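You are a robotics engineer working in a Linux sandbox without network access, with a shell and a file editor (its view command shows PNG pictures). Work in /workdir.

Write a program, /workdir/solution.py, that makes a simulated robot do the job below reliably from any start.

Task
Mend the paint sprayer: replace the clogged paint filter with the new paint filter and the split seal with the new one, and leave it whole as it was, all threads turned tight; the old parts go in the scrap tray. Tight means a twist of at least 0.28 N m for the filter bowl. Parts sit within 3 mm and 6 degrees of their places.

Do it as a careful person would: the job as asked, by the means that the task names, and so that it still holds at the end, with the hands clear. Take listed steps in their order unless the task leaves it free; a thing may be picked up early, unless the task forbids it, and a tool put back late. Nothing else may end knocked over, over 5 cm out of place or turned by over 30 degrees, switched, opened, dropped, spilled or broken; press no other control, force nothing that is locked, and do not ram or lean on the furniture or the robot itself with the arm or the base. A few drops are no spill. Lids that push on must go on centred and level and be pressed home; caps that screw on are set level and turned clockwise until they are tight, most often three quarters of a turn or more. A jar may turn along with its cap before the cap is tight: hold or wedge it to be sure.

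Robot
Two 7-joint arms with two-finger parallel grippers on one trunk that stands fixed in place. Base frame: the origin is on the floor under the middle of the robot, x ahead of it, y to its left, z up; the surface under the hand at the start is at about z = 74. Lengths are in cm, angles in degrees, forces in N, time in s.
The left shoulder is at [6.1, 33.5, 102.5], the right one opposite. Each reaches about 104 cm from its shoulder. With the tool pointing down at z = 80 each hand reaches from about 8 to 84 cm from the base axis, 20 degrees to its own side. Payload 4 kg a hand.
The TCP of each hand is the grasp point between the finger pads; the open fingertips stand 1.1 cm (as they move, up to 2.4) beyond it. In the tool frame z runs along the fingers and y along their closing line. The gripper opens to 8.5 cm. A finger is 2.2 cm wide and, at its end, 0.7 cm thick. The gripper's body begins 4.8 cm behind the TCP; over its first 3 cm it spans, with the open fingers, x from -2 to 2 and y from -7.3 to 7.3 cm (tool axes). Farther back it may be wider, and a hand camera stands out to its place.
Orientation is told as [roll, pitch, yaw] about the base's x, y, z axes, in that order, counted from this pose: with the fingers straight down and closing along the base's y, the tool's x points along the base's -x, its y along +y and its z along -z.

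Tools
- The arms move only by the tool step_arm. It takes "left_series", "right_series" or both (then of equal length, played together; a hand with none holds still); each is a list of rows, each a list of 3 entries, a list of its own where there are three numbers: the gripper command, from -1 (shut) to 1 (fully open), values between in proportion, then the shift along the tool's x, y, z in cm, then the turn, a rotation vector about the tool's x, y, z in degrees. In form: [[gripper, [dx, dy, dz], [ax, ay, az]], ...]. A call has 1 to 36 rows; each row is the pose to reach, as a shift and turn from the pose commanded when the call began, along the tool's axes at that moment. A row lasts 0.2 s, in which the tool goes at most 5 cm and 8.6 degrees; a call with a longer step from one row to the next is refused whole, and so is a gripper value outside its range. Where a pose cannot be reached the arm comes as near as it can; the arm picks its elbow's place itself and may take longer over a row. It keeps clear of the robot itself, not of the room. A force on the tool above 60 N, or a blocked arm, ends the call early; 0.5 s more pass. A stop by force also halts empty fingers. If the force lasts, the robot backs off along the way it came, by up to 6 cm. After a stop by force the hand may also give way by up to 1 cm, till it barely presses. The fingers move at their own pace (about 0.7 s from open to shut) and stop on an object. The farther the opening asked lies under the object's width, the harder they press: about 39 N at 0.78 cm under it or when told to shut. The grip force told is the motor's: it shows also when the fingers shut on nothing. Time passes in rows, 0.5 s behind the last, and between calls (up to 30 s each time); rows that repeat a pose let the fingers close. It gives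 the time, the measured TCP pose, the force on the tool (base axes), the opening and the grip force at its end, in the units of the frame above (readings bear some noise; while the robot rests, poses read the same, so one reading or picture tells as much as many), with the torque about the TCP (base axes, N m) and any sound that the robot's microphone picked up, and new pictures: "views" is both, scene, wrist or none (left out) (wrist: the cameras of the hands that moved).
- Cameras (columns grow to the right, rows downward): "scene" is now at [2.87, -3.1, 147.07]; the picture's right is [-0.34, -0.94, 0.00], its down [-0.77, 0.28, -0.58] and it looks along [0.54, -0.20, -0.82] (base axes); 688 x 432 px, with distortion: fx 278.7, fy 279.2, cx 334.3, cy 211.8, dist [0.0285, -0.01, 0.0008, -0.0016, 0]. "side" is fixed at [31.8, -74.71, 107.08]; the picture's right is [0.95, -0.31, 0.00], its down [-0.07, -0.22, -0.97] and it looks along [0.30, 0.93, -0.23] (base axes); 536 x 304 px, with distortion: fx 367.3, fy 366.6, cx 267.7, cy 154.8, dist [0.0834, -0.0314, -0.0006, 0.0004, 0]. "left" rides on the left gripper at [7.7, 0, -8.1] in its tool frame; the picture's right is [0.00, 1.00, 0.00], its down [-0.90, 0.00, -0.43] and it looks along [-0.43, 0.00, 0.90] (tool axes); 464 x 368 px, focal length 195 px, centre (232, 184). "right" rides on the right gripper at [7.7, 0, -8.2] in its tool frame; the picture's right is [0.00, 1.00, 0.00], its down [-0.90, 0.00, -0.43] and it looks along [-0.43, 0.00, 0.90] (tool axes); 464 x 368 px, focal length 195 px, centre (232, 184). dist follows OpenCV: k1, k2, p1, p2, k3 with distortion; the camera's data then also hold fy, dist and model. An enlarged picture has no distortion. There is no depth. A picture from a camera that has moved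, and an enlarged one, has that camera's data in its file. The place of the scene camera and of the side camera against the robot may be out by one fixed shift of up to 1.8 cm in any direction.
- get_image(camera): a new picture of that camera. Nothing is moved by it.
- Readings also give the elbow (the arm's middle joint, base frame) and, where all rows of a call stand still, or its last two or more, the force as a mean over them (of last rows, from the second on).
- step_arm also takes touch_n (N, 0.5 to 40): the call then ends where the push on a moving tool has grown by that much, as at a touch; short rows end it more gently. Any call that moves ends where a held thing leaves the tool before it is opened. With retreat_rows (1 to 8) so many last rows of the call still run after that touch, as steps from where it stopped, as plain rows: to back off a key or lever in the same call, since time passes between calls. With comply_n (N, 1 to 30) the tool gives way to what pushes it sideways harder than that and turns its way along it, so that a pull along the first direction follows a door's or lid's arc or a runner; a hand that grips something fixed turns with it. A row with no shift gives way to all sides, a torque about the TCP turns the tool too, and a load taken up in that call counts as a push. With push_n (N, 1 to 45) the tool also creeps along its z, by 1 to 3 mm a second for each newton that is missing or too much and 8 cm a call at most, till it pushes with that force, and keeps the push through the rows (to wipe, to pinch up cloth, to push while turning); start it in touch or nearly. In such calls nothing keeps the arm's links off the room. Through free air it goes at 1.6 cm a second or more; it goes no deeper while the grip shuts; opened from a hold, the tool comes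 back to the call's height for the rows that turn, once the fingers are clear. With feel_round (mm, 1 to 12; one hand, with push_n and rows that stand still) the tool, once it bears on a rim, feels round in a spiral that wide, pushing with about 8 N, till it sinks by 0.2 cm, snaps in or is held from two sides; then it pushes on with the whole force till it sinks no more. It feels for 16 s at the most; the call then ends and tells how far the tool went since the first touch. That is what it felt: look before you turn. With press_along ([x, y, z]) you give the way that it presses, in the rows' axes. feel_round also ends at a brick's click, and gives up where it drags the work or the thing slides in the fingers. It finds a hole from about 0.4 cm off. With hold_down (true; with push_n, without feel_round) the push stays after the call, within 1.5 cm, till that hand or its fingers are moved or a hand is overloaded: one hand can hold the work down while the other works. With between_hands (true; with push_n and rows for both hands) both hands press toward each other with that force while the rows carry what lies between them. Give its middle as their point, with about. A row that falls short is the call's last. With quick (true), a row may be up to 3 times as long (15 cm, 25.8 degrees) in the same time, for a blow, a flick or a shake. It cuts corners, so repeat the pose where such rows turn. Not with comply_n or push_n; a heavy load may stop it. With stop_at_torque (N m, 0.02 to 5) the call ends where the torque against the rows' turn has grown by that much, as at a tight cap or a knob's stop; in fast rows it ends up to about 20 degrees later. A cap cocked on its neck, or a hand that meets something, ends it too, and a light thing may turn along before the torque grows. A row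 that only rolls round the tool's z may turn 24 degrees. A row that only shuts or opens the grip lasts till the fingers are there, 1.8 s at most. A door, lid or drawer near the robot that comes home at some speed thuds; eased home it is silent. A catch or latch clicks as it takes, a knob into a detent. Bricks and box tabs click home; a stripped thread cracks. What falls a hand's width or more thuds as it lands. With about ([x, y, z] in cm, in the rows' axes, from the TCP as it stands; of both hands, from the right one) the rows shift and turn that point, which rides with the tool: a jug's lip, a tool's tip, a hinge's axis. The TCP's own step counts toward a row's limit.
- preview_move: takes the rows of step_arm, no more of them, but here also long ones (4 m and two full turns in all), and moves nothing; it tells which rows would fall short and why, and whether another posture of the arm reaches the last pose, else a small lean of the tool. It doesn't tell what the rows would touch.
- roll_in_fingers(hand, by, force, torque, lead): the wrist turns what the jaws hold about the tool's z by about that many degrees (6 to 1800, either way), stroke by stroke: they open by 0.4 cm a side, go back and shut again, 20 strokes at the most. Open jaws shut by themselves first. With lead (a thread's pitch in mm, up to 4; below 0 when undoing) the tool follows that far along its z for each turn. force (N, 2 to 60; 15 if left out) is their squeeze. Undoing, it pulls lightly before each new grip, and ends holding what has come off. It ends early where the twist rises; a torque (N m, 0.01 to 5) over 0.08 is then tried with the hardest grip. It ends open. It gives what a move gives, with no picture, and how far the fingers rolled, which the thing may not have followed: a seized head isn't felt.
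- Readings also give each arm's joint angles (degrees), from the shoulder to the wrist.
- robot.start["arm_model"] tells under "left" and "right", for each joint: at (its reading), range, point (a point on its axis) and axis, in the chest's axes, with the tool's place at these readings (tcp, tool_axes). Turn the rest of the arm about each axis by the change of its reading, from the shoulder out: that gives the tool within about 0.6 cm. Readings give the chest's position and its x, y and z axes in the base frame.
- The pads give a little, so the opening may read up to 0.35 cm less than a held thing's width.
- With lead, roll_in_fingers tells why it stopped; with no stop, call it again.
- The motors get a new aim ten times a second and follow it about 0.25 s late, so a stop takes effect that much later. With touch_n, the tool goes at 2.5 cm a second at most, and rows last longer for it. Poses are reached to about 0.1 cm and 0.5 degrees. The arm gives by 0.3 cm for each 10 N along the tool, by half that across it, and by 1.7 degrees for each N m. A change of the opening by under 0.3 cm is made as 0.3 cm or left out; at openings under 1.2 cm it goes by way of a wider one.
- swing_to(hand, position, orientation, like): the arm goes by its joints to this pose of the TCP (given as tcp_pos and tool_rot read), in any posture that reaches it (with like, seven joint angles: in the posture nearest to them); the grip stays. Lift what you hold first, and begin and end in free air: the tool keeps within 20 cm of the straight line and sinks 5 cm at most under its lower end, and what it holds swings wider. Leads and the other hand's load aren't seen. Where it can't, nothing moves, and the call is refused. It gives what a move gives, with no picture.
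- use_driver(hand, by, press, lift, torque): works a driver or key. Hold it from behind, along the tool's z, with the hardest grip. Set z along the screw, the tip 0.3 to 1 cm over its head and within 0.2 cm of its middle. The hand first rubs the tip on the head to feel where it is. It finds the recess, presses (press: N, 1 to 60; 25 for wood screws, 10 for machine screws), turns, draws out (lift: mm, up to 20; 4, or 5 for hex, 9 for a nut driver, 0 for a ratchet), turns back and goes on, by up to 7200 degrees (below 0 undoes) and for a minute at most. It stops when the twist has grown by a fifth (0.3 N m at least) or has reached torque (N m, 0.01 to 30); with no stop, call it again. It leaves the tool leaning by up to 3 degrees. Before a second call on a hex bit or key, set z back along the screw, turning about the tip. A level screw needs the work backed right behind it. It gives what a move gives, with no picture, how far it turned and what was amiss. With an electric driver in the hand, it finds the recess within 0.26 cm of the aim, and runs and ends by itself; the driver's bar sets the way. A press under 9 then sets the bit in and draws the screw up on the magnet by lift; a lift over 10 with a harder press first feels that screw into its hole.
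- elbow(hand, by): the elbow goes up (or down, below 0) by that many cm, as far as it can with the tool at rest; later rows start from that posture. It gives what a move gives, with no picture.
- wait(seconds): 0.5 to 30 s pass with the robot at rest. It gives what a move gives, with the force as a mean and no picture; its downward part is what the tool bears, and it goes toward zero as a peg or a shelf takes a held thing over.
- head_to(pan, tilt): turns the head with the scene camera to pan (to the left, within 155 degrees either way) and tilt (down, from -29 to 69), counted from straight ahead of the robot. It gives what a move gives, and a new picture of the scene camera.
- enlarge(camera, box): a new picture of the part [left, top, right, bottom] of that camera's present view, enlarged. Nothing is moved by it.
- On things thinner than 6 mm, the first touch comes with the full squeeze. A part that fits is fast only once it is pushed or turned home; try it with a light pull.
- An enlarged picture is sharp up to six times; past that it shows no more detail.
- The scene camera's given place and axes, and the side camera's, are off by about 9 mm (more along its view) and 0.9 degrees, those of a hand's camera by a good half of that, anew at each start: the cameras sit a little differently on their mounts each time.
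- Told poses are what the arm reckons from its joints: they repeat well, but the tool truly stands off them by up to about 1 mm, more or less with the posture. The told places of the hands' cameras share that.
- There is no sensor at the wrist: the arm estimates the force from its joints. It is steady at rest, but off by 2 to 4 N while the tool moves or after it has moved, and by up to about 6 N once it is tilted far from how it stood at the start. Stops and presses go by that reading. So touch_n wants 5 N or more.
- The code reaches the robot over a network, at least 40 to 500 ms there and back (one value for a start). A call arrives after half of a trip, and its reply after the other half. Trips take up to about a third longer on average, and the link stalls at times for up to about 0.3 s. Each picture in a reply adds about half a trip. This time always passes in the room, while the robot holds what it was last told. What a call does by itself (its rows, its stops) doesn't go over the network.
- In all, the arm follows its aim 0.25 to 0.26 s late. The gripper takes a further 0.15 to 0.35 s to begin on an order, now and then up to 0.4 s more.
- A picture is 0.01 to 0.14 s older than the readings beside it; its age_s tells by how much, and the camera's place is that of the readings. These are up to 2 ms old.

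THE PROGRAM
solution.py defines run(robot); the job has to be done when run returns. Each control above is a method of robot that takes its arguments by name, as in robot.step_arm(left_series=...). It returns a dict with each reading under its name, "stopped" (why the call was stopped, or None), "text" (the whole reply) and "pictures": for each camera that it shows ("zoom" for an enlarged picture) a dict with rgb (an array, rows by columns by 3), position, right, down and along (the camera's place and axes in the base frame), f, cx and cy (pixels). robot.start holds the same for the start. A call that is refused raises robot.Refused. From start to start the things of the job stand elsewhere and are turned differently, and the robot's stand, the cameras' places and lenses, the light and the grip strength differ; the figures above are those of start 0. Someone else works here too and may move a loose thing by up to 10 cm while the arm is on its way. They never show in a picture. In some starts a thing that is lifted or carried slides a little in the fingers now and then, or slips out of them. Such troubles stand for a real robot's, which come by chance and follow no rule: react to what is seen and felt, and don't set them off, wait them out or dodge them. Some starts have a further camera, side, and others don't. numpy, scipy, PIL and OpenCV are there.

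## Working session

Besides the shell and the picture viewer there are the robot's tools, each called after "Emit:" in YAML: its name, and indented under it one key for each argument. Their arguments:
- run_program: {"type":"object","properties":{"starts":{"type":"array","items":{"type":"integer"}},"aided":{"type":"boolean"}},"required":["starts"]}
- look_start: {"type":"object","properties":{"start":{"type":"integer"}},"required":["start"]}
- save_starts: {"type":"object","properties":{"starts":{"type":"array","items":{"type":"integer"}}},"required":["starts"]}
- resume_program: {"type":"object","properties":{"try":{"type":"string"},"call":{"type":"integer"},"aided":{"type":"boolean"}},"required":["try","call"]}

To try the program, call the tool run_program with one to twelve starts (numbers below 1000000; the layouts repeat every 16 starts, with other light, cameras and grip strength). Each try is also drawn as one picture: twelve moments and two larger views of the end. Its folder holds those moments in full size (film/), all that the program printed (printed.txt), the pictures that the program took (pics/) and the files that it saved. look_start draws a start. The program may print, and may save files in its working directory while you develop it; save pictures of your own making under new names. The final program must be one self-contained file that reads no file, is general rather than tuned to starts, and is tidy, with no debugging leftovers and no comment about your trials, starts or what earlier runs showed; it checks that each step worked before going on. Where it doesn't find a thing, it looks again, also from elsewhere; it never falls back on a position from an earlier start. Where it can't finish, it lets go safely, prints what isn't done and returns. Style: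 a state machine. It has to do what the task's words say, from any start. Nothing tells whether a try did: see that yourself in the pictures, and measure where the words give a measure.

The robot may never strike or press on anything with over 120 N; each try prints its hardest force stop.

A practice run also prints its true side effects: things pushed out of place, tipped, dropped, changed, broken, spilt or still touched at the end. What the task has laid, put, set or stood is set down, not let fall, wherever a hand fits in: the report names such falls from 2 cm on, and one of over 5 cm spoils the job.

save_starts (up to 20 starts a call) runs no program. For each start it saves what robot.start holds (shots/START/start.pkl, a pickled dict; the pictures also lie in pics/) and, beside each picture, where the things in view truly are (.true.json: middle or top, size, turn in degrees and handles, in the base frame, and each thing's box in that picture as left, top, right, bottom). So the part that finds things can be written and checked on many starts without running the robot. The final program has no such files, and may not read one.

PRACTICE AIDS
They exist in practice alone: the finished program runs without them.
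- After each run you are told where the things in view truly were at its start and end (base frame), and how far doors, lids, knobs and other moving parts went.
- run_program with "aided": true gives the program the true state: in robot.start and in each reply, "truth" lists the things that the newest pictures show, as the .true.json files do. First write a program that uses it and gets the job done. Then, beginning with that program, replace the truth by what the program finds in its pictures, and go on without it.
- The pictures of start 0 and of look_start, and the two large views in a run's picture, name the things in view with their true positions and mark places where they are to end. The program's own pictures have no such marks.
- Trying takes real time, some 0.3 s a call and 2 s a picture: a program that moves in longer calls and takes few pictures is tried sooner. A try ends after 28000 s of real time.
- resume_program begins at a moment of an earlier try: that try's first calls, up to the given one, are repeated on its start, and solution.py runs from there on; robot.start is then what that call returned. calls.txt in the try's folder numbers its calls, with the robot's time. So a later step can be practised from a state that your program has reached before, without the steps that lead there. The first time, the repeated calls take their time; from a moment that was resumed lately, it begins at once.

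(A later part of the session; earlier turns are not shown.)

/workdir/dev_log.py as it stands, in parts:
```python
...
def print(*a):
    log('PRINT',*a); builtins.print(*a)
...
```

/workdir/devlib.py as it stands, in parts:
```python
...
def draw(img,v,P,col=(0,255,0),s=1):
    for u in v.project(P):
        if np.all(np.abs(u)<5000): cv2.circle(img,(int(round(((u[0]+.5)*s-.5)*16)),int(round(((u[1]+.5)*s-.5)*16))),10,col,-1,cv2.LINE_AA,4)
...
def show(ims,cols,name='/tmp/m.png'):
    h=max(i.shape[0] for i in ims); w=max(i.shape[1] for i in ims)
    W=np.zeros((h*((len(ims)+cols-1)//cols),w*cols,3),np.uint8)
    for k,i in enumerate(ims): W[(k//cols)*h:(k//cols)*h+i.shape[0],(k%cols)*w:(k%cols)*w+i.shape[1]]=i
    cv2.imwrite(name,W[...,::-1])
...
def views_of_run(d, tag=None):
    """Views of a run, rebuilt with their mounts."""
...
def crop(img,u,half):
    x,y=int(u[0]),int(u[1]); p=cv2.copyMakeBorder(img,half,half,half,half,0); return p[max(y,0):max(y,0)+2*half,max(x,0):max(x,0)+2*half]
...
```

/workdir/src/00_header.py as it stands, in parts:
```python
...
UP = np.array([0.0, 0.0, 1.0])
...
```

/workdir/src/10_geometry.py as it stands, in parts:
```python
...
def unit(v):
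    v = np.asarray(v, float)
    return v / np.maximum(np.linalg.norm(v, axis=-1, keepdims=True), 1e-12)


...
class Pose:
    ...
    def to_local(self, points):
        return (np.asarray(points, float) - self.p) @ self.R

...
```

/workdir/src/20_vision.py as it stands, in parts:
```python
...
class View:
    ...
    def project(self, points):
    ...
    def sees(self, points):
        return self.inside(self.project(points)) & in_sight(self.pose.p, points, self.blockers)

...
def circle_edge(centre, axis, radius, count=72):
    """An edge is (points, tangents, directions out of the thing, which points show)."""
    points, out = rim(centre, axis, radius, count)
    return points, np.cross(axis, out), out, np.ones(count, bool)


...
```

```bash
cd /workdir && cat src/60_work.py src/70_job.py
```

```text
# ---------------------------------------------------------------- handwork

class Worker:
    """Looking, taking and setting down, with whichever arm suits."""

    def __init__(self, robot):
        self.robot = robot
        self.bench = Bench()
        self.planner = Planner(self.bench)
        self.arms = [Arm(robot, "right"), Arm(robot, "left")]
        self.bench.claim([arm.pose.p for arm in self.arms])

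    def park(self, arm):
        if np.linalg.norm(arm.pose.p - arm.rest.p) > 1.5:
            arm.go(self.planner.route(arm, arm.rest))

    def travel(self, arm, goal):
        for other in self.arms:
            if other is not arm:
                self.park(other)
        arm.go(self.planner.route(arm, goal))
        arm.check_hold()

    # -- looking

    def views(self, point, radius, count=3, whole=False, without=(), slope=0.0):
        """Pictures of the space round a point, each from another side."""
        arms = [arm for arm in self.arms if arm.load is not None] or self.arms
        eyes = self.planner.eyes_over(point, radius, (0, 0.3, 0.55))
        marks = rim(point, UP, 0.4 * radius, 6)[0]
        solids = [solid for solid in self.bench.solids(without) if solid.top() > point[2] + 1]
        costs = [4 * np.mean(~in_sight(eye, marks, solids, 1.5))
                 + 2 * abs(flat_distance(eye, point) / (eye - point)[2] - slope) for eye in eyes]
        options = [(cost, arm, pose, k) for arm in arms
                   for cost, pose, k in self.planner.viewpoints(arm, point, radius, eyes)]
        for _ in range(count if options else 0):
            _, arm, pose, k = min(options, key=lambda o: o[0] + costs[o[3]] + self.planner.effort(o[1], o[2]))
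            costs = [cost + 0.15 * max(35 - angle_between(eye - point, eyes[k] - point), 0)
                     for cost, eye in zip(costs, eyes)]
            self.travel(arm, pose)
            yield arm.look(None if whole else ball(point, radius))

    def find_near(self, finder, point, radius, count=3, **options):
        """What the finder makes of the first view of a place in which it finds anything."""
        for view in self.views(point, radius, count, **options):
            found = finder(view)
            if found is not None:
                return found
        return None

    def search(self, finder, without=()):
        """Looks over the whole bench, from several places, till the finder finds its thing."""
        for x, y in ((6, -6), (-8, -4), (14, -14), (-4, 16), (14, 4), (-4, -22)):
            point = self.bench.sprayer.to_world([x, y, 2.0])
            found = self.find_near(finder, point, 15.0, 1, whole=True, without=without)
            if found is not None:
                return found
        return None

    def free_places(self, shun):
        """(cost, place) for clear spots of the bench, away from its front edge and from the places to shun."""
        bench, solids = self.bench, self.bench.solids(["bench"])
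        found = []
        for x, y in ((-2, 14), (6, -14), (-4, 4), (8, 22)):
            centre = bench.sprayer.to_world([x, y, 0.0])
            for view in self.views(centre, 15.0, 1, whole=True):
                places, room = plain_room(view, centre, 26.0, solids)
                places, room = places[::3, ::3].reshape(-1, 3), room[::3, ::3].ravel()
                for solid in solids:
                    room = np.minimum(room, np.min([solid.distance(places + UP * h) for h in (0.5, 5.0)], axis=0))
                near = np.min([np.linalg.norm((places - point)[:, :2], axis=1) for point in shun], axis=0)
                behind = places[:, 0] - bench.ground[:, 0].min()
                cost = (np.maximum(6.0 - room, 0) + 0.3 * np.maximum(17.0 - near, 0)
                        + 0.05 * np.linalg.norm(places - bench.sprayer.p, axis=1)
                        + 0.15 * np.maximum(bench.outside(places), 0) + 0.25 * np.maximum(9.0 - behind, 0))
                usable = (room > 4.2) & (behind > 0) & (bench.outside(places) < 12.0)
                found += zip(cost[usable], places[usable])
            if sum(cost < 5.0 for cost, _ in found) > 3:
                break
        chosen = []
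        for cost, place in sorted(found, key=lambda entry: entry[0]):
            if len(chosen) < 6 and all(flat_distance(place, other) > 3.0 for _, other in chosen):
                chosen.append((cost, place))
        if not chosen:
            raise Setback("no clear spot shows on the bench")
        return chosen

    # -- taking and leaving

    def reach_for(self, part, grips, targets, measure, rises=(HOVER, HOVER), room=FINGER_ROOM):
        """Brings an open hand round the part; gives the arm, and the part in its frame."""
        ends = [part]
        if abs(part.axis[2]) < 0.5:
            ends.append(Cylinder(part.name, part.centre, -part.axis, part.radius, part.length))
        plan = self.planner.best_grip(self.arms, ends, grips, targets, rises)
        if plan is None:
            raise Setback(f"no hand fits round the {part.name}")
        arm, load, pose, part = plan
        arm.set_opening(2 * part.radius + room)
        self.travel(arm, pose.shifted(UP * HOVER))
        view = arm.look(np.concatenate([ball(part.end(end), part.radius + 1.2) for end in (1, -1)]))
        seen = measure(view, part)
        if seen is None or flat_distance(seen.centre, part.centre) > 0.8:
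            raise Setback(f"the {part.name} is not where it was")
        self.bench.parts[part.name] = seen
        pose = aligned(pose, load, seen)
        arm.settle(pose.shifted(UP * HOVER), 0.05)
        if arm.feel(-UP * HOVER, 9.0, 0.5):
            raise Setback(f"the fingers met something on their way to the {part.name}")
        arm.settle(pose, 0.05)
        return arm, load

    def take(self, part, grips, targets, measure, rise=HOVER):
        """Picks the part up in a grip that suits one of the targets; gives the arm."""
        arm, load = self.reach_for(part, grips, targets, measure, (rise, HOVER))
        arm.set_opening(2 * part.radius - 0.9)
        arm.load = load
        arm.check_hold()
        self.lift(arm, rise)
        return arm

    def lift(self, arm, rise):
        name = arm.load.name
        if arm.feel(UP * 1.5, 15.0, 0.3):
            arm.load = None
            raise Setback(f"the {name} does not come free")
        del self.bench.parts[name]
        arm.shift(UP * (rise - 1.5), 1.5)
        arm.check_hold()

    def hover_over(self, arm, targets, rise=HOVER):
        """Carries the load to above the best of the targets; gives the pose that has it there, and the target."""
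        _, pose, target = self.planner.best_pose(arm, arm.load, targets, rise)
        if pose is None:
            raise Setback(f"the hand cannot bring the {arm.load.name} to its place")
        self.travel(arm, pose.shifted(UP * rise))
        return pose, target

    def lower(self, arm, pose, beyond):
        """Goes straight down to the pose, gently, till a touch; gives how far above the pose that was."""
        gap = arm.pose.p[2] - pose.p[2]
        if gap < 1.6 or not arm.feel(-UP * (gap - 1.3), 7.0, 0.45):
            arm.settle(pose.shifted(UP * 1.3))
            if not arm.feel(-UP * (1.3 + beyond), 6.0, 0.12):
                raise Setback(f"nothing bears the {arm.load.name}")
        arm.check_hold()
        return arm.pose.p[2] - pose.p[2]

    def release(self, arm):
        part, arm.load = arm.load.carried(arm.pose), None
        self.bench.parts[part.name] = part
        arm.set_opening(2 * part.radius + FINGER_ROOM)
        arm.shift(UP * HOVER, 1.0)

    def set_down(self, arm, pose):
        if self.lower(arm, pose, 1.4) > 1.0:
            raise Setback(f"the {arm.load.name} met something before it was down")
        self.release(arm)

    def fit(self, arm, target_at, sight, rise, tolerance):
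        """Lowers the load on to the neck till it is at its depth.

        sight(arm) measures the load and gives the neck's foot; target_at(foot) is the load's place."""
        pose, _ = self.hover_over(arm, [(0, target_at(self.bench.sprayer.p))], rise)
        for along, across in FIT_NUDGES:
            self.stand_aside(arm, pose.shifted(UP * rise))
            foot = sight(arm)
            way = unit(at_height(arm.pose.R[:, 0], 0))
            pose = aligned(pose, arm.load, target_at(foot + tolerance * (along * way + across * np.cross(UP, way))))
            arm.settle(pose.shifted(UP * rise), 0.05)
            gap = self.lower(arm, pose, 0.9)
            log('fit gap',round(gap,2),'foot',foot,'nudge',along,across)
            if 0.3 < gap < 1.6:
                arm.feel_round(4)
                gap = arm.pose.p[2] - pose.p[2]
                log('after feel_round',round(gap,2),arm.pose.p-pose.p,arm.force)
            if gap < 0.35:
                return
            arm.shift(UP * (pose.p[2] + rise - arm.pose.p[2]), 1.0)
        raise Setback(f"the {arm.load.name} does not go home")

    def stand_aside(self, arm, hover):
        """Steps back from above the neck till the load no longer hides it from the camera."""
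        away = unit(at_height(self.bench.sprayer.p - arm.eye(hover), 0))
        marks = rim(self.bench.neck(NECK_TOP), UP, 1.5, 12)[0]
        body = body_of(arm.opening, arm.load)

        def cost(pose):
            hidden = ~in_sight(arm.eye(pose), marks, hand_boxes(pose, arm.opening) + [arm.load.carried(pose)])
            return (10 * hidden.mean() + arm.strain(pose) + 0.3 * self.planner.risk([pose], body)
                    + 0.1 * np.linalg.norm(pose.p - hover.p))

        pose = min((hover.shifted(away * back + UP * up) for back in range(5) for up in (0, 1.5)), key=cost)
        arm.go(straight(arm.pose, pose, 1.5))
        arm.check_hold()


# ---------------------------------------------------------------- the job

class Job(Worker):
    """The state machine. Each state is a method that checks its own result and names the next state."""

    def __init__(self, robot):
        super().__init__(robot)
        self.gearbox = self.ring = self.rough_tray = None
        self.turned = 0.0

    def run(self, state="survey"):
        while state != "done":
            log('STATE',state); _snap(self,state)
            try:
                state = getattr(self, state)()
            except (Setback, self.robot.Refused) as setback:
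                print(f"{state}: {setback}")
                return
        for arm in self.arms:
            self.park(arm)

    # -- getting to know the bench

    def survey(self):
        """Finds the sprayer and the new seal roughly, with the head's camera."""
        for arm in self.arms:
            self.park(arm)
        for pan, tilt in (self.robot.start["head pan, tilt"], (0, 52), (25, 50), (-25, 50), (50, 50), (-50, 50)):
            scene = View(self.robot.head_to(pan=pan, tilt=tilt)["pictures"]["scene"])
            for gearbox, _ in spot_gearboxes(scene)[:3]:
                level = at_height(gearbox, BENCH_Z + PEG_SHOULDER + SEAL_THICKNESS)
                close = View(enlarged(self.robot, "scene", scene, rim(level, UP, 33.0, 8)[0]))
                ring = spot_ring(close, level, 33.0)
                if ring is not None and np.hypot(*ring[:2]) < 100:
                    self.gearbox, self.ring = gearbox, ring - UP * SEAL_THICKNESS / 2
                    self.rough_tray = spot_tray(scene)
                    self.bench.clear_ground()
                    self.bench.claim(np.concatenate([ball(gearbox, 5.0), ball(ring, 3.0)]))
                    return "calibrate"
        raise Setback("the sprayer and the new seal do not show")

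    def calibrate(self):
        """Measures how each hand's camera sits on its mount, from views of the new seal."""
        for arm in self.arms[::-1]:
            views, marks, centre = [], [], self.ring
            for pose in self.planner.calibration_poses(arm, centre):
                self.travel(arm, pose)
                view = arm.look(ball(centre, 5.0 if views else 8.0))
                top = spot_ring(view, centre + UP * SEAL_THICKNESS / 2, 3.0 if views else 6.0)
                seal = None if top is None else measure_ring(view, seal_at("new seal", at_height(top, centre[2])), [1] * 5)
                if seal is not None:
                    views.append(view)
                    marks.append(view.project(seal.centre))
                    arm.mount, centre, worst = solve_mount(views, marks, self.ring)
            if len(views) < 4 or worst > 0.2:
                arm.mount = np.zeros(6)
                raise Setback(f"the views of the {arm.side} camera do not agree")
            arm.mount, centre = refine_mount(views, arm.mount, centre)
            log('mount',arm.side,arm.mount,centre,len(views),round(worst,3))
            self.ring = at_height(centre, self.ring[2])
        return "chart"

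    def chart(self):
        """Measures where everything stands."""
        bench = self.bench
        bench.block = self.find_near(lambda view: find_block(view, self.ring), self.ring, 11.0)
        between = at_height(self.gearbox + 6.0 * unit(self.ring - self.gearbox), BENCH_Z + 12.0)
        bench.sprayer = self.find_near(find_sprayer, between, 13.0, 4)
        if bench.sprayer is None or bench.block is None:
            bench.sprayer = None
            raise Setback("the sprayer or the seal's block does not show")
        for part in (self.bowl_on(bench.sprayer.p, 0.0), self.filter_in(bench.sprayer.p, "old filter"),
                     self.seal_on(bench.sprayer.p, "old seal"), seal_at("new seal", self.ring)):
            bench.parts[part.name] = part
        bench.clear_ground()
        bench.claim(np.concatenate([solid.surface(20.0) for solid in bench.solids(["bench"])]))
        self.locate_tray(self.rough_tray)
        self.locate_filter()
        return "take_off_bowl"

    def locate_tray(self, guess):
        tray = None if guess is None else self.find_near(find_tray, guess.p + UP * 2, 12.0, 2, without=["tray"])
        if tray is None:
            guess = self.search(spot_tray, ["tray"])
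            tray = None if guess is None else self.find_near(find_tray, guess.p + UP * 2, 12.0, without=["tray"])
        if tray is None:
            raise Setback("the scrap tray does not show")
        self.bench.tray = tray
        self.bench.claim(Box("tray", tray, (-TRAY_HALF, -TRAY_HALF, 0), (TRAY_HALF, TRAY_HALF, 1)).surface(20.0))

    def locate_filter(self):
        guess = self.search(find_filter, ["new filter"])
        part = None if guess is None else self.find_near(find_filter, guess.centre, 6.0, without=["new filter"], slope=0.45)
        if part is None:
            raise Setback("the new filter does not show")
        self.bench.parts[part.name] = part
        self.bench.claim(ball(part.centre, 2.0))

    # -- where the parts belong

    @staticmethod
    def bowl_on(foot, undone=THREAD_LENGTH):
        return bowl_at(foot + UP * (BOWL_HOME + undone + BOWL_LENGTH / 2))

    @staticmethod
    def filter_in(foot, name="new filter"):
        return filter_at(name, foot + UP * (NECK_SEAT + FILTER_LENGTH / 2))

    @staticmethod
    def seal_on(foot, name="new seal"):
        return seal_at(name, foot + UP * (NECK_SEAT + SEAL_THICKNESS / 2))

    def tray_places(self, name):
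        """(cost, target) for an old part in the tray: the filter lies along a wall if a hand can lay it so."""
        tray, places = self.bench.tray, []
        for side in range(0, 360, 90):
            frame = Pose(tray.p + UP * TRAY_FLOOR, tray.R @ turn(UP * side))
            if name == "old filter":
                places += [(0, filter_at(name, frame.to_world([-1.6, y, FILTER_RADIUS]), frame.R[:, 0])) for y in (-1.3, 1.3)]
                places.append((25, filter_at(name, frame.to_world([2.0, 2.0, FILTER_LENGTH / 2]))))
            else:
                places += [(0, seal_at(name, frame.to_world([3.0, y, 0.65]))) for y in (-1.0, 0.0, 1.0)]
        others = [part for part in self.bench.parts.values() if part.name != name]
        gaps = [min(other.distance(target.surface(1.0)).min() for other in others) for _, target in places]
        return [(cost + 2 * max(2.0 - gap, 0), target) for (cost, target), gap in zip(places, gaps) if gap > 0.4]

    # -- the steps

    def take_off_bowl(self):
        bench = self.bench
        shun = [bench.sprayer.p, bench.tray.p, bench.parts["new seal"].centre, bench.parts["new filter"].centre]
        targets = [(cost, bowl_at(place + UP * BOWL_LENGTH / 2)) for cost, place in self.free_places(shun)]
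        arm, load = self.reach_for(bench.parts["bowl"], BOWL_GRIPS, targets, self.see_bowl, (BOWL_RISE, HOVER), 2.4)
        undone = 0.0
        for _ in range(8):
            rolled, stop = arm.roll_part(-max(THREAD_DEGREES + 40 - undone, 120))
            undone += rolled
            if undone > THREAD_DEGREES or "come off" in stop:
                arm.set_opening(0)
                pose = arm.pose
                if not arm.feel(UP * 1.2, 12.0, 0.15):
                    break
                log('still fast',arm.pose.p-pose.p,arm.force)
                arm.go([pose])
        else:
            raise Setback("the bowl does not come off its thread")
        arm.load = load
        self.lift(arm, BOWL_RISE - 1.0)
        self.sight_bowl(arm)
        self.set_down(arm, self.hover_over(arm, targets)[0])
        return "scrap_filter"

    def scrap_filter(self):
        self.scrap("old filter", OLD_FILTER_GRIPS, self.see_old_filter)
        return "scrap_seal"

    def scrap_seal(self):
        self.scrap("old seal", SEAL_GRIPS, self.see_old_seal)
        return "fit_seal"

    def scrap(self, name, grips, measure):
        arm = self.take(self.bench.parts[name], grips, self.tray_places(name), measure)
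        pose, _ = self.hover_over(arm, self.tray_places(name))
        arm.look()
        self.set_down(arm, pose)
        arm.look(ball(self.bench.tray.p, 8))

    def fit_seal(self):
        target = self.seal_on(self.bench.sprayer.p)
        arm = self.take(self.bench.parts["new seal"], SEAL_GRIPS, [(0, target)], self.see_new_seal)
        self.fit(arm, self.seal_on, self.sight_seal, HOVER, 0.09)
        self.release(arm)
        seal = measure_ring(arm.look(ball(target.centre, 3.5)), target, [0.3, 0.3, 0.5, 10, 10])
        log('seal set',None if seal is None else (seal.centre-target.centre,angle_between(seal.axis,UP)))
        self.bench.parts["new seal"] = target
        return "fit_filter"

    def fit_filter(self):
        target = self.filter_in(self.bench.sprayer.p)
        arm = self.take(self.bench.parts["new filter"], NEW_FILTER_GRIPS, [(0, target)], self.see_new_filter)
        self.fit(arm, self.filter_in, self.sight_filter, HOVER, 0.16)
        self.release(arm)
        part, share = measure_filter([arm.look(ball(target.centre, 5.5))], target, [0.3, 0.3, 0.5, 5, 5])
        log('filter set',part.centre-target.centre,angle_between(part.axis,UP),share)
        self.bench.parts["new filter"] = target
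        return "put_on_bowl"

    def put_on_bowl(self):
        target = self.bowl_on(self.bench.sprayer.p)
        arm, load = self.reach_for(self.bench.parts["bowl"], BOWL_GRIPS, [(0, target)], self.see_bowl, (HOVER, BOWL_RISE), 2.4)
        arm.set_opening(0)
        arm.load = load
        self.lift(arm, HOVER)
        self.fit(arm, self.bowl_on, self.sight_bowl, BOWL_RISE, 0.2)
        arm.load = None
        for _ in range(5):
            rolled, stop = arm.roll_part(1800, torque=TIGHT_TORQUE)
            if "twist" in stop and rolled < 15:
                break
        self.bench.parts["bowl"] = self.bowl_on(self.bench.sprayer.p, 0.0)
        arm.set_opening(FULL_OPENING)
        arm.shift(UP * HOVER, 1.0)
        self.see_bowl(arm.look(ball(self.bench.parts["bowl"].end(1), 4.0)), self.bench.parts["bowl"])
        return "done"

    # -- a last look before a grip

    @staticmethod
    def see_bowl(view, bowl):
        seen = find_standing_bowl(view, bowl.end(1), 0.7)
        return None if seen is None else bowl_at(at_height(seen.centre, bowl.centre[2]))

    @staticmethod
    def see_old_filter(view, part):
        top, score = find_disc(view, part.end(1), (FILTER_RADIUS, FILTER_BORE), 0.6, 0.06)
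        log('old filter',top,score)
        return filter_at(part.name, top - UP * FILTER_LENGTH / 2)

    def see_old_seal(self, view, part):
        foot, share = measure_neck(view, self.bench.sprayer.p, True)
        log('old seal',foot,share)
        return self.seal_on(foot, part.name) if share > 0.4 else None

    @staticmethod
    def see_new_seal(view, part):
        seen = measure_ring(view, part, [0.5, 0.5, 0.05, 0.5, 0.5], (0.6, 0.3, 0.15, 0.07, 0.04))
        return None if seen is None else seal_at(part.name, seen.centre)

    @staticmethod
    def see_new_filter(view, part):
        tilt = 0.3 if part.axis[2] > 0.5 else 4.0
        seen, share = measure_filter([view], part, [0.5, 0.5, 0.3, tilt, tilt])
        log('new filter',seen.centre,seen.axis,share)
        return seen if share > 0.4 else None

    # -- the load and the neck in one picture

    def sight(self, arm):
        load = arm.load.carried(arm.pose)
        points = [ball(load.end(end), load.radius + 0.7) for end in (1, -1)] + [ball(self.bench.neck(NECK_SEAT), 2.8)]
        view = arm.look(np.concatenate(points))
        return view, arm.load.carried(view.tool)

    def neck_past(self, arm, view, load, covered):
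        arm.load = load.carried(view.tool.inverse())
        view.blockers.append(load)
        foot, share = measure_neck(view, self.bench.sprayer.p, covered)
        log('sight',arm.load.centre,arm.load.axis,'neck',foot,round(share,2))
        return foot if share > 0.4 else self.bench.sprayer.p

    def sight_seal(self, arm):
        view, seal = self.sight(arm)
        seal = measure_ring(view, seal, [0.4, 0.4, 0.3, 10, 10], (0.6, 0.3, 0.15, 0.07, 0.04))
        if seal is None:
            raise Setback("the new seal does not show in the fingers")
        return self.neck_past(arm, view, seal, False)

    def sight_filter(self, arm):
        view, part = self.sight(arm)
        part, share = measure_filter([view], part, [0.3, 0.3, 0.2, 5, 5], (0.6, 0.3, 0.15, 0.07, 0.04))
        log('share',share)
        if share < 0.4:
            raise Setback("the new filter does not show in the fingers")
        return self.neck_past(arm, view, part, True)

    def sight_bowl(self, arm):
        view, bowl = self.sight(arm)
        seen, share = measure_bowl(view, bowl, [0.3, 0.3, 0.3, 0.1, 0.1], False)
        arm.load = seen.carried(view.tool.inverse())
        view.blockers += [seen, self.filter_in(self.bench.sprayer.p)]
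        seal = measure_ring(view, self.seal_on(self.bench.sprayer.p), [0.3, 0.3, 0.02, 0.1, 0.1])
        log('sight bowl',arm.load.centre,arm.load.axis,share,None if seal is None else seal.centre)
        return self.bench.sprayer.p if seal is None else at_height(seal.centre, BENCH_Z)


def run(robot):
    Job(robot).run()
```

```bash
cd /workdir && cat dev_log.py dev_job.py devlib.py ed.py build.sh resume.sh t11.py t12.py; ls runs | tail -30; nproc
```

```text
# ================= dev only
import builtins, json, time as _time, traceback, pickle
_T0=_time.time()
np.set_printoptions(precision=2,suppress=True,linewidth=200)
def log(*a):
    with open('log.txt','a') as f: builtins.print(f'[{DEV.n:3d} {DEV.t:6.1f} {_time.process_time():5.1f}]',*a,file=f)
def print(*a):
    log('PRINT',*a); builtins.print(*a)
class DEV:
    n=0; t=0.0; truth={}; robot=None
class Tap:
    def __init__(s,robot): s._r=robot; s.start=robot.start; s.Refused=robot.Refused; s._truth(robot.start); DEV.robot=s
    def _truth(s,o):
        for x in o.get('truth') or []:
            if 'size' in x and 'centre' in x: DEV.truth[x['name']]=x
    def __getattr__(s,k):
        f=getattr(s._r,k)
        def g(**kw):
            DEV.n+=1
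            o=f(**kw); DEV.t=o.get('time',DEV.t); s._truth(o)
            if k in('roll_in_fingers',) or (o.get('stopped') and 'as much as was asked' not in o['stopped']) or 'out of reach' in o['text'] or 'sound' in o['text'] or 'heard' in o['text']:
                log(k,{a:b for a,b in kw.items() if 'series' not in a},'->',[l for l in o['text'].split('\n') if not l.startswith(('left_','right_','chest','head','time')) and 'joints allow' not in l and 'truth' not in l[:12]][:4])
            return o
        return g
_look=Arm.look
def look(self,points=None):
    v=_look(self,points); v.n=DEV.n
    import sys
    tag='/'.join(sys._getframe(k).f_code.co_name for k in (3,2,1))
    with open('views.jsonl','a') as f: f.write(json.dumps(dict(n=DEV.n,tag=tag,side=self.side,mount=list(self.mount),opening=self.opening,tool=[v.tool.p.tolist(),v.tool.R.tolist()],pos=v.told.p.tolist(),f=v.focal[0],
        load=None if self.load is None else [self.load.name,self.load.centre.tolist(),self.load.axis.tolist()],truth=DEV.truth))+'\n')
    return v
Arm.look=look
def _tr(n):
    k={'bowl':'filter bowl','new filter':'new paint filter','old filter':'clogged paint filter','old seal':'split seal'}.get(n,n); t=DEV.truth.get(k)
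    return None if t is None else (t['centre'],t['tilt'])
_bg=Planner.best_grip
def best_grip(self,arms,parts,*a):
    r=_bg(self,arms,parts,*a)
    if r: log('GRIP',parts[0].name,r[0].side,'slant',round(np.degrees(np.arcsin(r[1].axis[0]))),'at',r[2].p,'lean',np.round(split_attitude(r[2].R)[0][:2]),'hd',round(split_attitude(r[2].R)[1]),'posture',np.round(r[0].posture(r[2]),1),'risk',round(self.risk([r[2]],body_of(2*r[1].radius+FINGER_ROOM),[r[1].name]),1),'part',r[3].centre,'truth',_tr(parts[0].name))
    return r
Planner.best_grip=best_grip
_ho=Worker.hover_over
def hover_over(self,arm,*a):
    r=_ho(self,arm,*a); log('HOVER',arm.load.name,r[1].centre,r[1].axis,'lean',np.round(split_attitude(r[0].R)[0][:2]),'hd',round(split_attitude(r[0].R)[1]),'posture',np.round(arm.posture(r[0]),1),'risk',round(self.planner.risk([r[0]],body_of(2*arm.load.radius+FINGER_ROOM)),1),'open',arm.opening); return r
Worker.hover_over=hover_over
_lo=Worker.lower
def lower(self,arm,*a):
    r=_lo(self,arm,*a); log('LOWER gap',round(r,2),'F',arm.force,'open',arm.opening); return r
Worker.lower=lower
def run(robot):
    try: Job(Tap(robot)).run()
    except Exception: log(traceback.format_exc()); raise

def _snap(job,state):
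    for a in job.arms: a.robot=None
    r,job.robot=job.robot,None
    with open(f'snap_{DEV.n}_{state}.pkl','wb') as f: pickle.dump(_plain(job.__dict__),f)
    job.robot=r
    for a in job.arms: a.robot=r
def _plain(o,memo=None):
    memo={} if memo is None else memo
    if id(o) in memo: return memo[id(o)]
    if type(o).__name__ in('Pose','Box','Cylinder','Arm','Bench','Planner'):
        d=memo[id(o)]={'__cls':type(o).__name__}; d.update({k:_plain(v,memo) for k,v in o.__dict__.items()}); return d
    if isinstance(o,dict) and type(o) is dict: return {k:_plain(v,memo) for k,v in o.items()}
    if isinstance(o,(list,tuple)): return type(o)(_plain(v,memo) for v in o)
    if isinstance(o,dict): return dict(o)
    return o
def _live(o,memo):
    if isinstance(o,dict) and '__cls' in o:
        if id(o) not in memo:
            x=memo[id(o)]=object.__new__(globals()[o['__cls']]); x.__dict__.update({k:_live(v,memo) for k,v in o.items() if k!='__cls'})
        return memo[id(o)]
    if isinstance(o,dict): return {k:_live(v,memo) for k,v in o.items()}
    if isinstance(o,(list,tuple)): return type(o)(_live(v,memo) for v in o)
    return o
_go=Worker.travel
def travel(self,arm,goal):
    _go(self,arm,goal); m=arm.posture(arm.pose)
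    if arm.joints[5]<15 or abs(m[2]-arm.roll)>35 or abs(arm.joints[4])>110: log('POSTURE',arm.side,arm.pose.p,arm.joints,np.round(m))
Worker.travel=travel
RESUME=None
def run(robot):
    try:
        if RESUME is None: job=Job(Tap(robot)); job.run()
        else:
            job=object.__new__(Job); job.__dict__.update(_live(pickle.loads(RESUME[0]),{})); job.robot=Tap(robot); DEV.n=RESUME[2]
            for a in job.arms: a.robot=job.robot
            job.run(RESUME[1])
    except Exception: log(traceback.format_exc()); raise
import pickle, json, glob, os, sys, time
from PIL import Image
for _f in sorted(glob.glob('/workdir/src/*.py')): exec(compile(open(_f).read(),_f,'exec'))
np.set_printoptions(precision=2,suppress=True,linewidth=170)
def draw(img,v,P,col=(0,255,0),s=1):
    for u in v.project(P):
        if np.all(np.abs(u)<5000): cv2.circle(img,(int(round(((u[0]+.5)*s-.5)*16)),int(round(((u[1]+.5)*s-.5)*16))),10,col,-1,cv2.LINE_AA,4)
def big(v,s): return cv2.resize(v.rgb,None,fx=s,fy=s,interpolation=cv2.INTER_CUBIC)
def show(ims,cols,name='/tmp/m.png'):
    h=max(i.shape[0] for i in ims); w=max(i.shape[1] for i in ims)
    W=np.zeros((h*((len(ims)+cols-1)//cols),w*cols,3),np.uint8)
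    for k,i in enumerate(ims): W[(k//cols)*h:(k//cols)*h+i.shape[0],(k%cols)*w:(k%cols)*w+i.shape[1]]=i
    cv2.imwrite(name,W[...,::-1])
def wirebox(img,v,b,col=(255,255,0),s=1):
    C=b.pose.to_world(np.array(list(itertools.product(*zip(-b.half,b.half)))))
    if (v.pose.to_local(C)[:,2]<1).any(): return
    U=(v.project(C)+.5)*s-.5
    for i in range(8):
        for k in (1,2,4):
            if not i&k: cv2.line(img,tuple(np.round(U[i]).astype(int).tolist()),tuple(np.round(U[i|k]).astype(int).tolist()),col,1,cv2.LINE_AA)
def load(path):
    j=json.load(open(path+'.json')); j['rgb']=np.array(Image.open(path+'.png').convert('RGB'))
    for k in ('position','right','down','along'): j[k]=np.array(j[k])
    return j
def truth_of(i):
    seen={}
    for f in glob.glob(f'/workdir/shots/{i}/pics/*.true.json'):
        for t in json.load(open(f))['things']:
            if 'centre' in t: seen[t['name']]=t
    return seen

def views_of_run(d, tag=None):
    """Views of a run, rebuilt with their mounts."""
    js=[(f[:-5],json.load(open(f))) for f in sorted(glob.glob(d+'/pics/*.json')) if 'true' not in f and 'scene' not in f and 'side' not in f]
    out=[]; k=0
    for l in open(d+'/views.jsonl'):
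        r=json.loads(l)
        while k<len(js) and not (np.allclose(js[k][1]['position'],r['pos'],atol=.02) and abs(js[k][1]['f']-r['f'])<.2 and not js[k][0].endswith(('000_left','000_right'))): k+=1
        if k==len(js): break
        name=js[k][0]; k+=1
        if tag and tag not in r['tag']: continue
        v=View(load(name),np.array(r['mount'])); v.tool=Pose(*r['tool']); v.hand=hand_boxes(v.tool,r['opening']); v.blockers=list(v.hand); v.r=r; v.name=name; v.truth=r['truth']
        out.append(v)
    return out
def crop(img,u,half):
    x,y=int(u[0]),int(u[1]); p=cv2.copyMakeBorder(img,half,half,half,half,0); return p[max(y,0):max(y,0)+2*half,max(x,0):max(x,0)+2*half]
def small(im,s): return cv2.resize(im,None,fx=s,fy=s,interpolation=cv2.INTER_AREA)
RUNS=['runs/016_start4']+sorted(glob.glob('runs/017_start*'),key=lambda d:int(d.split('start')[1]))
log=print
def vw(r,m):
    v=View(r['pic'],m); v.tool=Pose(r['p'],Rotation.from_euler('xyz',r['rot'],degrees=True).as_matrix()@FINGERS_DOWN); v.hand=hand_boxes(v.tool,r['w']); v.blockers=list(v.hand); return v
def sub(f,a,b):
    f='/workdir/'+f; s=open(f).read(); assert s.count(a)==1,(f,a[:60],s.count(a)); open(f,'w').write(s.replace(a,b))
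def between(f,a,b,new):
    """replace from the start of a up to (not including) b"""
    f='/workdir/'+f; s=open(f).read(); assert s.count(a)==1,(f,a,s.count(a)); i=s.index(a); j=len(s) if b is None else s.index(b,i+len(a)); open(f,'w').write(s[:i]+new+s[j:])
#!/bin/bash
cd /workdir; cat src/*.py dev_log.py dev_job.py "$@" > solution.py; python -m pyflakes solution.py 2>/dev/null | head; python -c "import ast;ast.parse(open('solution.py').read())"; date
#!/bin/bash
# resume.sh RUN CALL [state] [extra files]
cd /workdir; f=$(ls runs/$1/snap_$2_*.pkl | head -1); st=${3:-$(basename $f .pkl | cut -d_ -f3-)}
python -c "print('RESUME=(%r,%r,%d)'%(open('$f','rb').read(),'$st',$2))" > /tmp/resume.py
./build.sh /tmp/resume.py "${@:4}"; echo $f $st
from devlib import *
ims=[]
for s in (115,120,121,123,122,116):
    for v in views_of_run(f'runs/027_start{s}','sight_bowl')[:2]:
        t=v.truth['filter bowl']; c=np.array(t['centre']); print(s,v.tool.to_local(c),t['tilt'],round(v.focal[0]))
        ims.append(v.rgb)
show(ims,4)
from devlib import *
exec(open('dev_job.py').read().split("def _snap")[1].split("def _plain")[1].join(["def _plain",""]).split("_go=Worker")[0])
def snap(d,state):
    f=glob.glob(f'{d}/snap_*_{state}.pkl')[0]; j=object.__new__(Job); j.__dict__.update(_live(pickle.load(open(f,'rb')),{})); return j
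if __name__=='__main__':
  ims=[]
  for s in range(100,112):
    d=f'runs/023_start{s}'; j=snap(d,'take_off_bowl'); b=j.bench
    b.clear_ground(); b.claim(np.concatenate([x.surface(20.) for x in b.solids(['bench'])]))
    v=[v for v in views_of_run(d) if 'free_places' in v.r['tag']][0]
    j.views=lambda *a,**k:[v]
    t=time.time()
    pl=j.free_places([b.sprayer.p,b.tray.p,b.parts['new seal'].centre,b.parts['new filter'].centre])
    print(s,round(time.time()-t,1),[(round(c,1),(p-b.sprayer.p)[:2].round().tolist()) for c,p in pl])
    im=v.rgb.copy(); P,room=plain_room(v,b.sprayer.to_world([-2,14,0]),26.,b.solids(['bench']))
    draw(im,v,P[::3,::3][room[::3,::3]>0.5],(0,0,255)); 
    for c,p in pl: draw(im,v,rim(p,UP,2.7,20)[0])
    ims.append(im)
  show(ims,4)
  a=j.arms[1]
  for p,l,h,J in (([57.76,9.19,92.69],[22,-39,0],-150,29.8),([52.88,-.33,81.5],[-17,-42,0],-22,145),([48.36,24.98,89.16],[0,0,0],-165,-6)): print(np.round(a.posture(Pose(p,attitude(l,h)))),J)
020_start1
021_start1
022_start1
023_start100
023_start101
023_start102
023_start103
023_start104
023_start105
023_start106
023_start107
023_start108
023_start109
023_start110
023_start111
024_start110
025_start104
026_start107
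027_start112
027_start113
027_start114
027_start115
027_start116
027_start117
027_start118
027_start119
027_start120
027_start121
027_start122
027_start123
2
```

```bash
cd /workdir && cat runs/027_start120/log.txt | cut -c1-260 | tail -60; echo; cat runs/027_start115/log.txt | cut -c1-260 | grep -n -i "bowl" 
```

```text
[  2    2.1   0.3] STATE survey
[  6    8.1   0.7] STATE calibrate
[ 18   25.8   1.6] mount left [-0.28  0.53  0.26  1.09 -0.23  0.16] [66.47 -7.46 76.66] 6 0.04
[ 31   50.7   2.5] mount right [-0.37  0.01 -0.07  0.81  0.6   0.24] [66.39 -7.46 76.69] 6 0.045
[ 31   50.7   2.5] STATE chart
[ 38   67.8   3.1] bowl share 0.72 [59.01  5.06 90.1 ]
[ 44   75.8   4.0] STATE take_off_bowl
[ 46   79.1   4.8] GRIP bowl left slant 0 at [59.01  5.06 89.43] lean [0. 0.] hd 105 posture [11.  69.9 40.1 10.4] risk 0.0 part [59.01  5.06 84.6 ] truth ([59.0, 5.0, 84.6], 0)
[ 49   84.1   4.8] bowl share 0.69 [58.97  5.11 89.98]
[ 56  156.4   4.9] roll_in_fingers {'hand': 'left', 'by': -1480.0, 'force': 30, 'lead': -2} -> ['fingers rolled: -780.0', 'strokes: 5']
[ 57  230.6   4.9] roll_in_fingers {'hand': 'left', 'by': -700.0, 'force': 30, 'lead': -2} -> ['fingers rolled: -700.0', 'strokes: 5']
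[ 62  239.1   5.0] sight bowl [-0.01  0.07  4.98] [ 0. -0. -1.] 0.5694444444444444 None
[ 63  243.5   5.3] HOVER bowl [52.59 29.06 79.4 ] [0. 0. 1.] lean [0. 0.] hd -90 posture [  25.3   47.1 -107.4   13.5] risk 5.2 open 4.88
[ 69  252.3   5.3] LOWER gap 0.47 F [-1.5  0.9 -2.6] open 4.88
[ 71  255.7   5.3] STATE scrap_filter
[ 71  255.7   5.9] GRIP old filter left slant -45 at [57.58  4.68 88.18] lean [ 12. -43.] hd 15 posture [27.1 50.1 53.  80.7] risk 0.0 part [59.01  5.06 84.4 ] truth ([59.0, 5.0, 84.4], 0)
[ 75  268.1   6.0] old filter [59.07  5.06 88.  ] 0.8218157057705927
[ 81  282.2   6.1] HOVER old filter [ 52.09 -12.46  75.58] [0.32 0.95 0.  ] lean [-43.  14.] hd 71 posture [ 15.2  51.  121.3  47.2] risk 13.3 open 2.32
[ 88  292.5   6.1] LOWER gap -0.16 F [ 0.   0.8 -1.5] open 2.32
[ 91  295.9   6.1] STATE scrap_seal
[ 91  295.9   7.5] GRIP old seal left slant 0 at [59.01  5.06 82.71] lean [0. 0.] hd 45 posture [12.6 61.1 99.2 11.5] risk 2.2 part [59.01  5.06 81.04] truth ([59.0, 5.0, 81.0], 0)
[ 94  302.9   7.6] old seal [59.03  5.05 74.  ] 0.7916666666666666
[103  320.5   7.8] HOVER old seal [ 56.67 -12.33  75.05] [0. 0. 1.] lean [0. 0.] hd 165 posture [  5.2  69.4 -31.9  10.9] risk 2.6 open 4.0
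[110  330.9   7.8] LOWER gap -0.12 F [-1.   2.5 -0.3] open 4.0
[113  334.5   7.8] STATE fit_seal
[113  334.5   8.8] GRIP new seal right slant 0 at [66.39 -7.46 78.31] lean [0. 0.] hd -135 posture [  7.2  66.4 -16.2  11.1] risk 1.3 part [66.39 -7.46 76.64] truth ([66.5, -7.5, 76.6], 0)
[128  364.4   9.0] HOVER new seal [59.01  5.06 81.04] [0. 0. 1.] lean [0. 0.] hd -120 posture [  6.9  71.  -18.8  10.6] risk 2.2 open 4.0
[130  365.6   9.1] sight [ 0.09 -0.01  1.67] [ 0.02  0.03 -1.  ] neck [58.89  5.   74.  ] 0.74
[140  380.1   9.1] LOWER gap 0.07 F [ 2.  -0.3  1.1] open 4.0
[140  380.1   9.1] fit gap 0.07 foot [58.89  5.   74.  ] nudge 0 0
[143  383.7   9.2] seal set (array([-0.14, -0.02,  0.15]), 0.8985556562314438)
[143  383.7   9.2] STATE fit_filter
[143  383.7   9.3] GRIP new filter right slant 12 at [ 75.74 -10.29  82.28] lean [ 8. -8.] hd -138 posture [  4.6  64.5 -23.    5.9] risk 0.6 part [ 75.9  -10.14  78.77] truth ([75.9, -10.2, 78.8], 0)
[146  388.9   9.5] new filter [ 75.83 -10.19  78.95] [-0. -0.  1.] 0.9175257731958762
[156  405.9   9.5] HOVER new filter [59.01  5.06 84.4 ] [0. 0. 1.] lean [10. -6.] hd -120 posture [ 11.8  55.4 -22.1   5.9] risk 0.0 open 2.32
[158  407.2   9.7] share 0.9111111111111111
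[158  407.2   9.7] sight [-0.54  0.03  3.61] [ 0.2  -0.02 -0.98] neck [58.9   5.02 74.  ] 0.74
[165  419.0   9.8] LOWER gap -0.02 F [2.1 0.1 1.4] open 2.32
[165  419.0   9.8] fit gap -0.02 foot [58.9   5.02 74.  ] nudge 0 0
[168  422.4   9.9] filter set [-0.09 -0.04  0.01] 1.9715711097934767 0.7731958762886598
[168  422.4   9.9] STATE put_on_bowl
[168  422.4  10.0] GRIP bowl left slant 0 at [52.61 29.04 84.7 ] lean [-0.  0.] hd 94 posture [25.1 47.8 69.2 13.3] risk 4.8 part [52.6  29.04 79.87] truth ([52.5, 29.0, 79.4], 0)
[172  432.1  10.0] bowl share 0.68 [52.49 29.16 84.84]
[183  449.5  10.1] HOVER bowl [59.01  5.06 85.4 ] [0. 0. 1.] lean [0. 0.] hd 60 posture [10.8 71.  85.2 10.3] risk 0.0 open 4.96
[185  450.8  10.3] sight bowl [0.07 0.05 4.76] [ 0. -0. -1.] 0.16901408450704225 [58.91  4.93 81.04]
[193  464.7  10.3] LOWER gap 0.51 F [ 0.   1.2 -3.4] open 4.92
[193  464.7  10.3] fit gap 0.51 foot [58.91  4.93 74.  ] nudge 0 0
[194  481.9  10.3] after feel_round 0.44 [0.05 0.13 0.44] [2.9 0.  4.6]
[195  485.1  10.3] step_arm {'views': 'none'} -> ['stops so far: 1', 'stopped in row 11 (left hand): the arm was blocked; the commanded pose is now the measured one']
[195  485.1  10.3] PRINT put_on_bowl: the left hand was stopped: stopped in row 11 (left hand): the arm was blocked; the commanded pose is now the measured one

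6:[ 39   70.9   3.3] bowl share 0.71 [59.    0.07 90.14]
7:[ 46   84.3   4.3] STATE take_off_bowl
8:[ 49   93.3   5.1] GRIP bowl left slant 0 at [59.    0.07 89.43] lean [0. 0.] hd 45 posture [ 8.3 74.2 97.1 10.2] risk 0.0 part [59.    0.07 84.6 ] truth ([59.0, 0.0, 84.6], 0)
9:[ 52   99.4   5.1] bowl share 0.71 [58.94 -0.05 90.05]
12:[ 66  256.0   5.3] sight bowl [0.27 0.02 4.82] [ 0. -0. -1.] 0.4430379746835443 None
13:[ 67  260.1   5.6] HOVER bowl [62.16 25.27 79.4 ] [0. 0. 1.] lean [0. 0.] hd -90 posture [  15.3   58.7 -107.    11.7] risk 5.4 open 5.0
44:[180  447.4   9.8] STATE put_on_bowl
45:[180  447.4   9.9] GRIP bowl left slant 0 at [62.08 25.23 84.69] lean [-0. -0.] hd -83 posture [  15.3   59.2 -113.9   11.6] risk 4.8 part [62.08 25.23 79.86] truth ([61.9, 25.0, 79.4], 0)
46:[184  458.8   9.9] bowl share 0.42 [61.76 25.93 85.76]
47:[184  458.8   9.9] PRINT put_on_bowl: the bowl is not where it was
```

```bash
cd /workdir && cat > t13.py <<'E'
from devlib import *
ims=[]
for s in (115,120,121):
    for v in views_of_run(f'runs/027_start{s}','sight_bowl')[:2]:
        t=v.truth['filter bowl']; c=np.array(t['centre']); print(s,v.tool.to_local(c),t['tilt'],round(v.focal[0]), v.rgb.shape, t)
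        im=np.clip((v.rgb/255.)**0.6*255,0,255).astype(np.uint8)
        ims.append(cv2.resize(im,None,fx=1.3,fy=1.3,interpolation=cv2.INTER_CUBIC))
show(ims,3)
E
python t13.py
```

```text
115 [ 0.08 -0.06  5.21] 0 392 (368, 464, 3) {'name': 'filter bowl', 'centre': [59.0, 0.0, 95.1], 'size': [5.4, 5.4, 10.8], 'yaw': -50.0, 'tilt': 0, 'foot_top_z': [89.7, 100.5]}
120 [-0.08 -0.04  5.38] 0 392 (368, 464, 3) {'name': 'filter bowl', 'centre': [59.0, 5.0, 95.1], 'size': [5.4, 5.4, 10.8], 'yaw': -46.0, 'tilt': 0, 'foot_top_z': [89.7, 100.5]}
120 [0.14 0.01 5.29] 0 365 (368, 464, 3) {'name': 'filter bowl', 'centre': [59.9, 6.7, 95.9], 'size': [5.4, 5.4, 10.8], 'yaw': -135.0, 'tilt': 0, 'foot_top_z': [90.5, 101.4]}
121 [-0.   -0.14  5.28] 0 425 (368, 464, 3) {'name': 'filter bowl', 'centre': [58.9, 5.0, 95.1], 'size': [5.4, 5.4, 10.8], 'yaw': -47.0, 'tilt': 0, 'foot_top_z': [89.7, 100.5]}
121 [ 0.   -0.02  5.28] 1 390 (368, 464, 3) {'name': 'filter bowl', 'centre': [59.4, 7.0, 94.4], 'size': [5.4, 5.4, 10.8], 'yaw': 64.0, 'tilt': 1, 'foot_top_z': [89.0, 99.9]}
```

View /tmp/m.png

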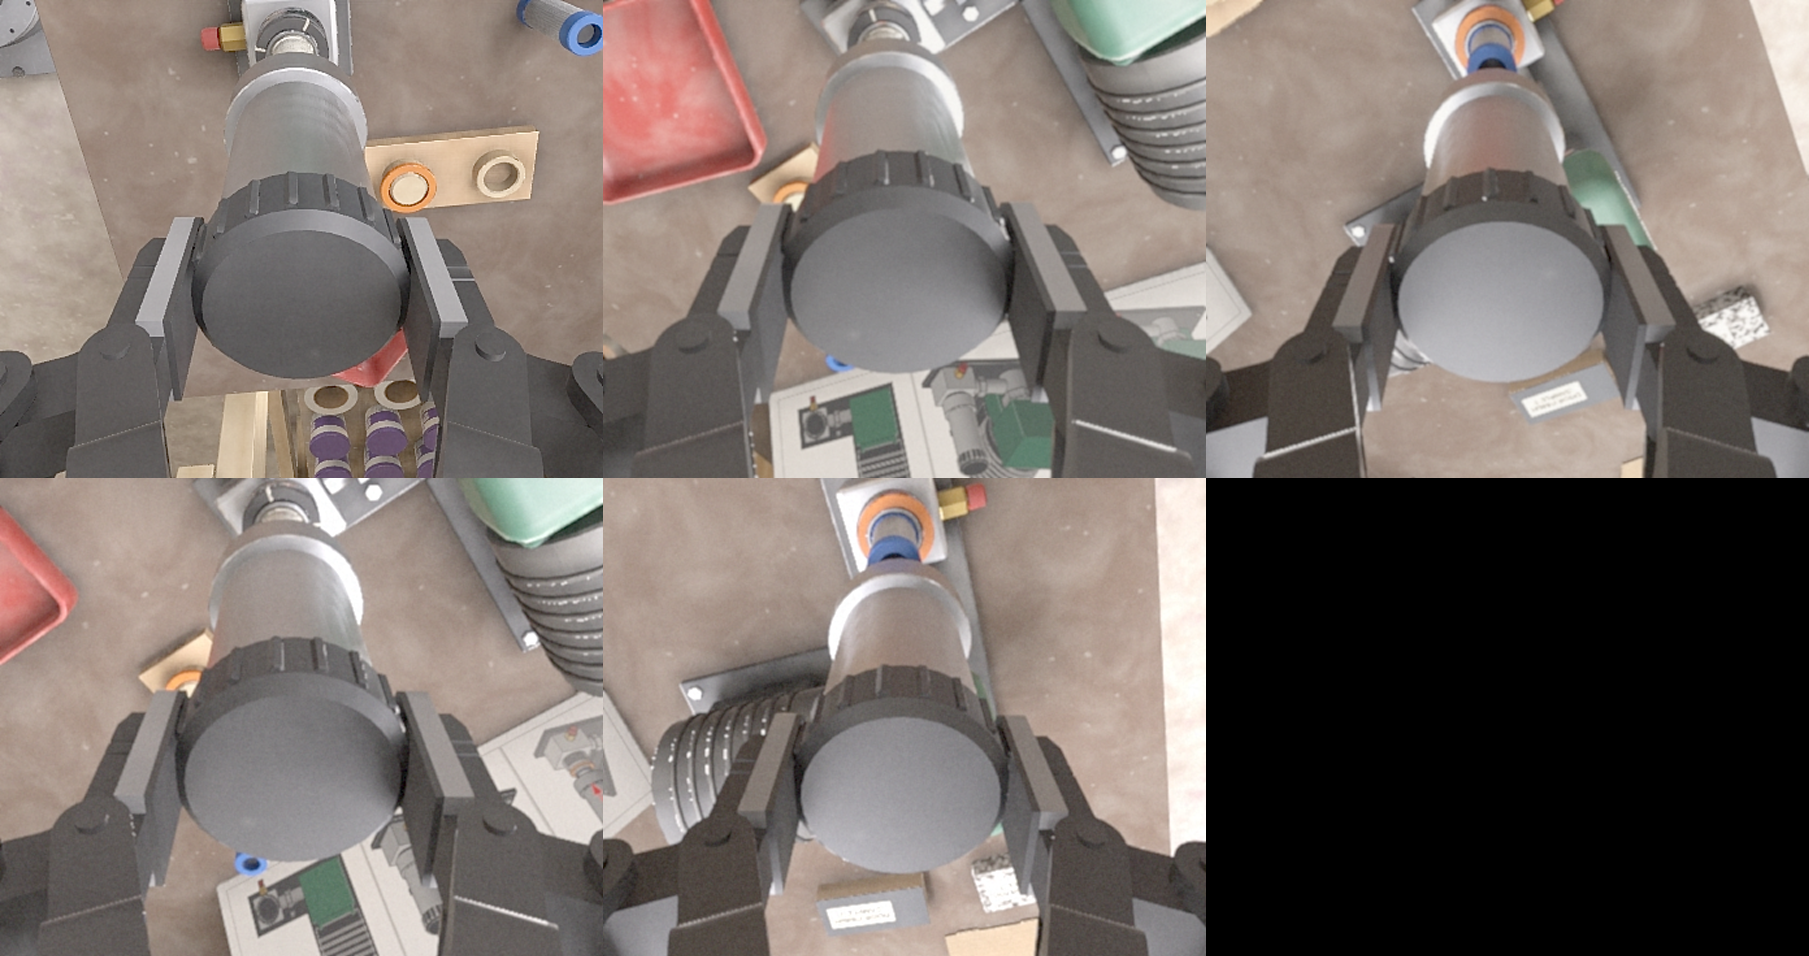

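```bash
cd /workdir && cat > t13.py <<'E'
from devlib import *
V=[]
for d in sorted(glob.glob('runs/027_*')+glob.glob('runs/023_*')+glob.glob('runs/02[456]_*')):
    try: V+=views_of_run(d,'sight_bowl')
    except Exception as e: print(d,e)
print(len(V))
# rims: radius, depth below top, normal of the face above, normal of the face below (out, up)
def rimedge(eye,top,axis,r,d,kind,count=72):
    P,T,O,_=circle_edge(top-d*axis,axis,r,count)
    s=unit(eye-P); w=np.sum(s*O,1)
    shown={'all':w>-9,'near':w>0.03,'wide':w>-0.05}[kind]
    return P,T,O,shown
RIMS=[(2.2,0,'all'),(2.42,0.28,'near'),(2.4,1.8,'near'),(2.25,8.5,'near'),(2.7,8.7,'wide'),(2.7,10.8,'near')]
ims=[]
for v in V[::5][:12]:
    t=v.truth['filter bowl']; c=np.array(t['centre']); top=c+UP*5.4
    im=np.clip((v.rgb/255.)**0.6*255,0,255).astype(np.uint8); S=2
    im=cv2.resize(im,None,fx=S,fy=S,interpolation=cv2.INTER_CUBIC)
    for r,d,k in RIMS:
        P,T,O,sh=rimedge(v.pose.p,top,UP,r,d,k,48)
        draw(im,v,P[sh&v.sees(P)],(0,255,0),S)
    u=v.project(top-UP*2.2)*S
    ims.append(crop(im,u,300)[:,70:-70])
show(ims[:8],4)
pickle.dump([(v.name,v.r) for v in V],open('/tmp/bowlviews.pkl','wb'))
E
python t13.py
```

```text
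runs/024_start110 [Errno 2] No such file or directory: 'runs/024_start110/views.jsonl'
runs/025_start104 [Errno 2] No such file or directory: 'runs/025_start104/views.jsonl'
runs/027_start114 [Errno 2] No such file or directory: 'runs/027_start114/views.jsonl'
41
```

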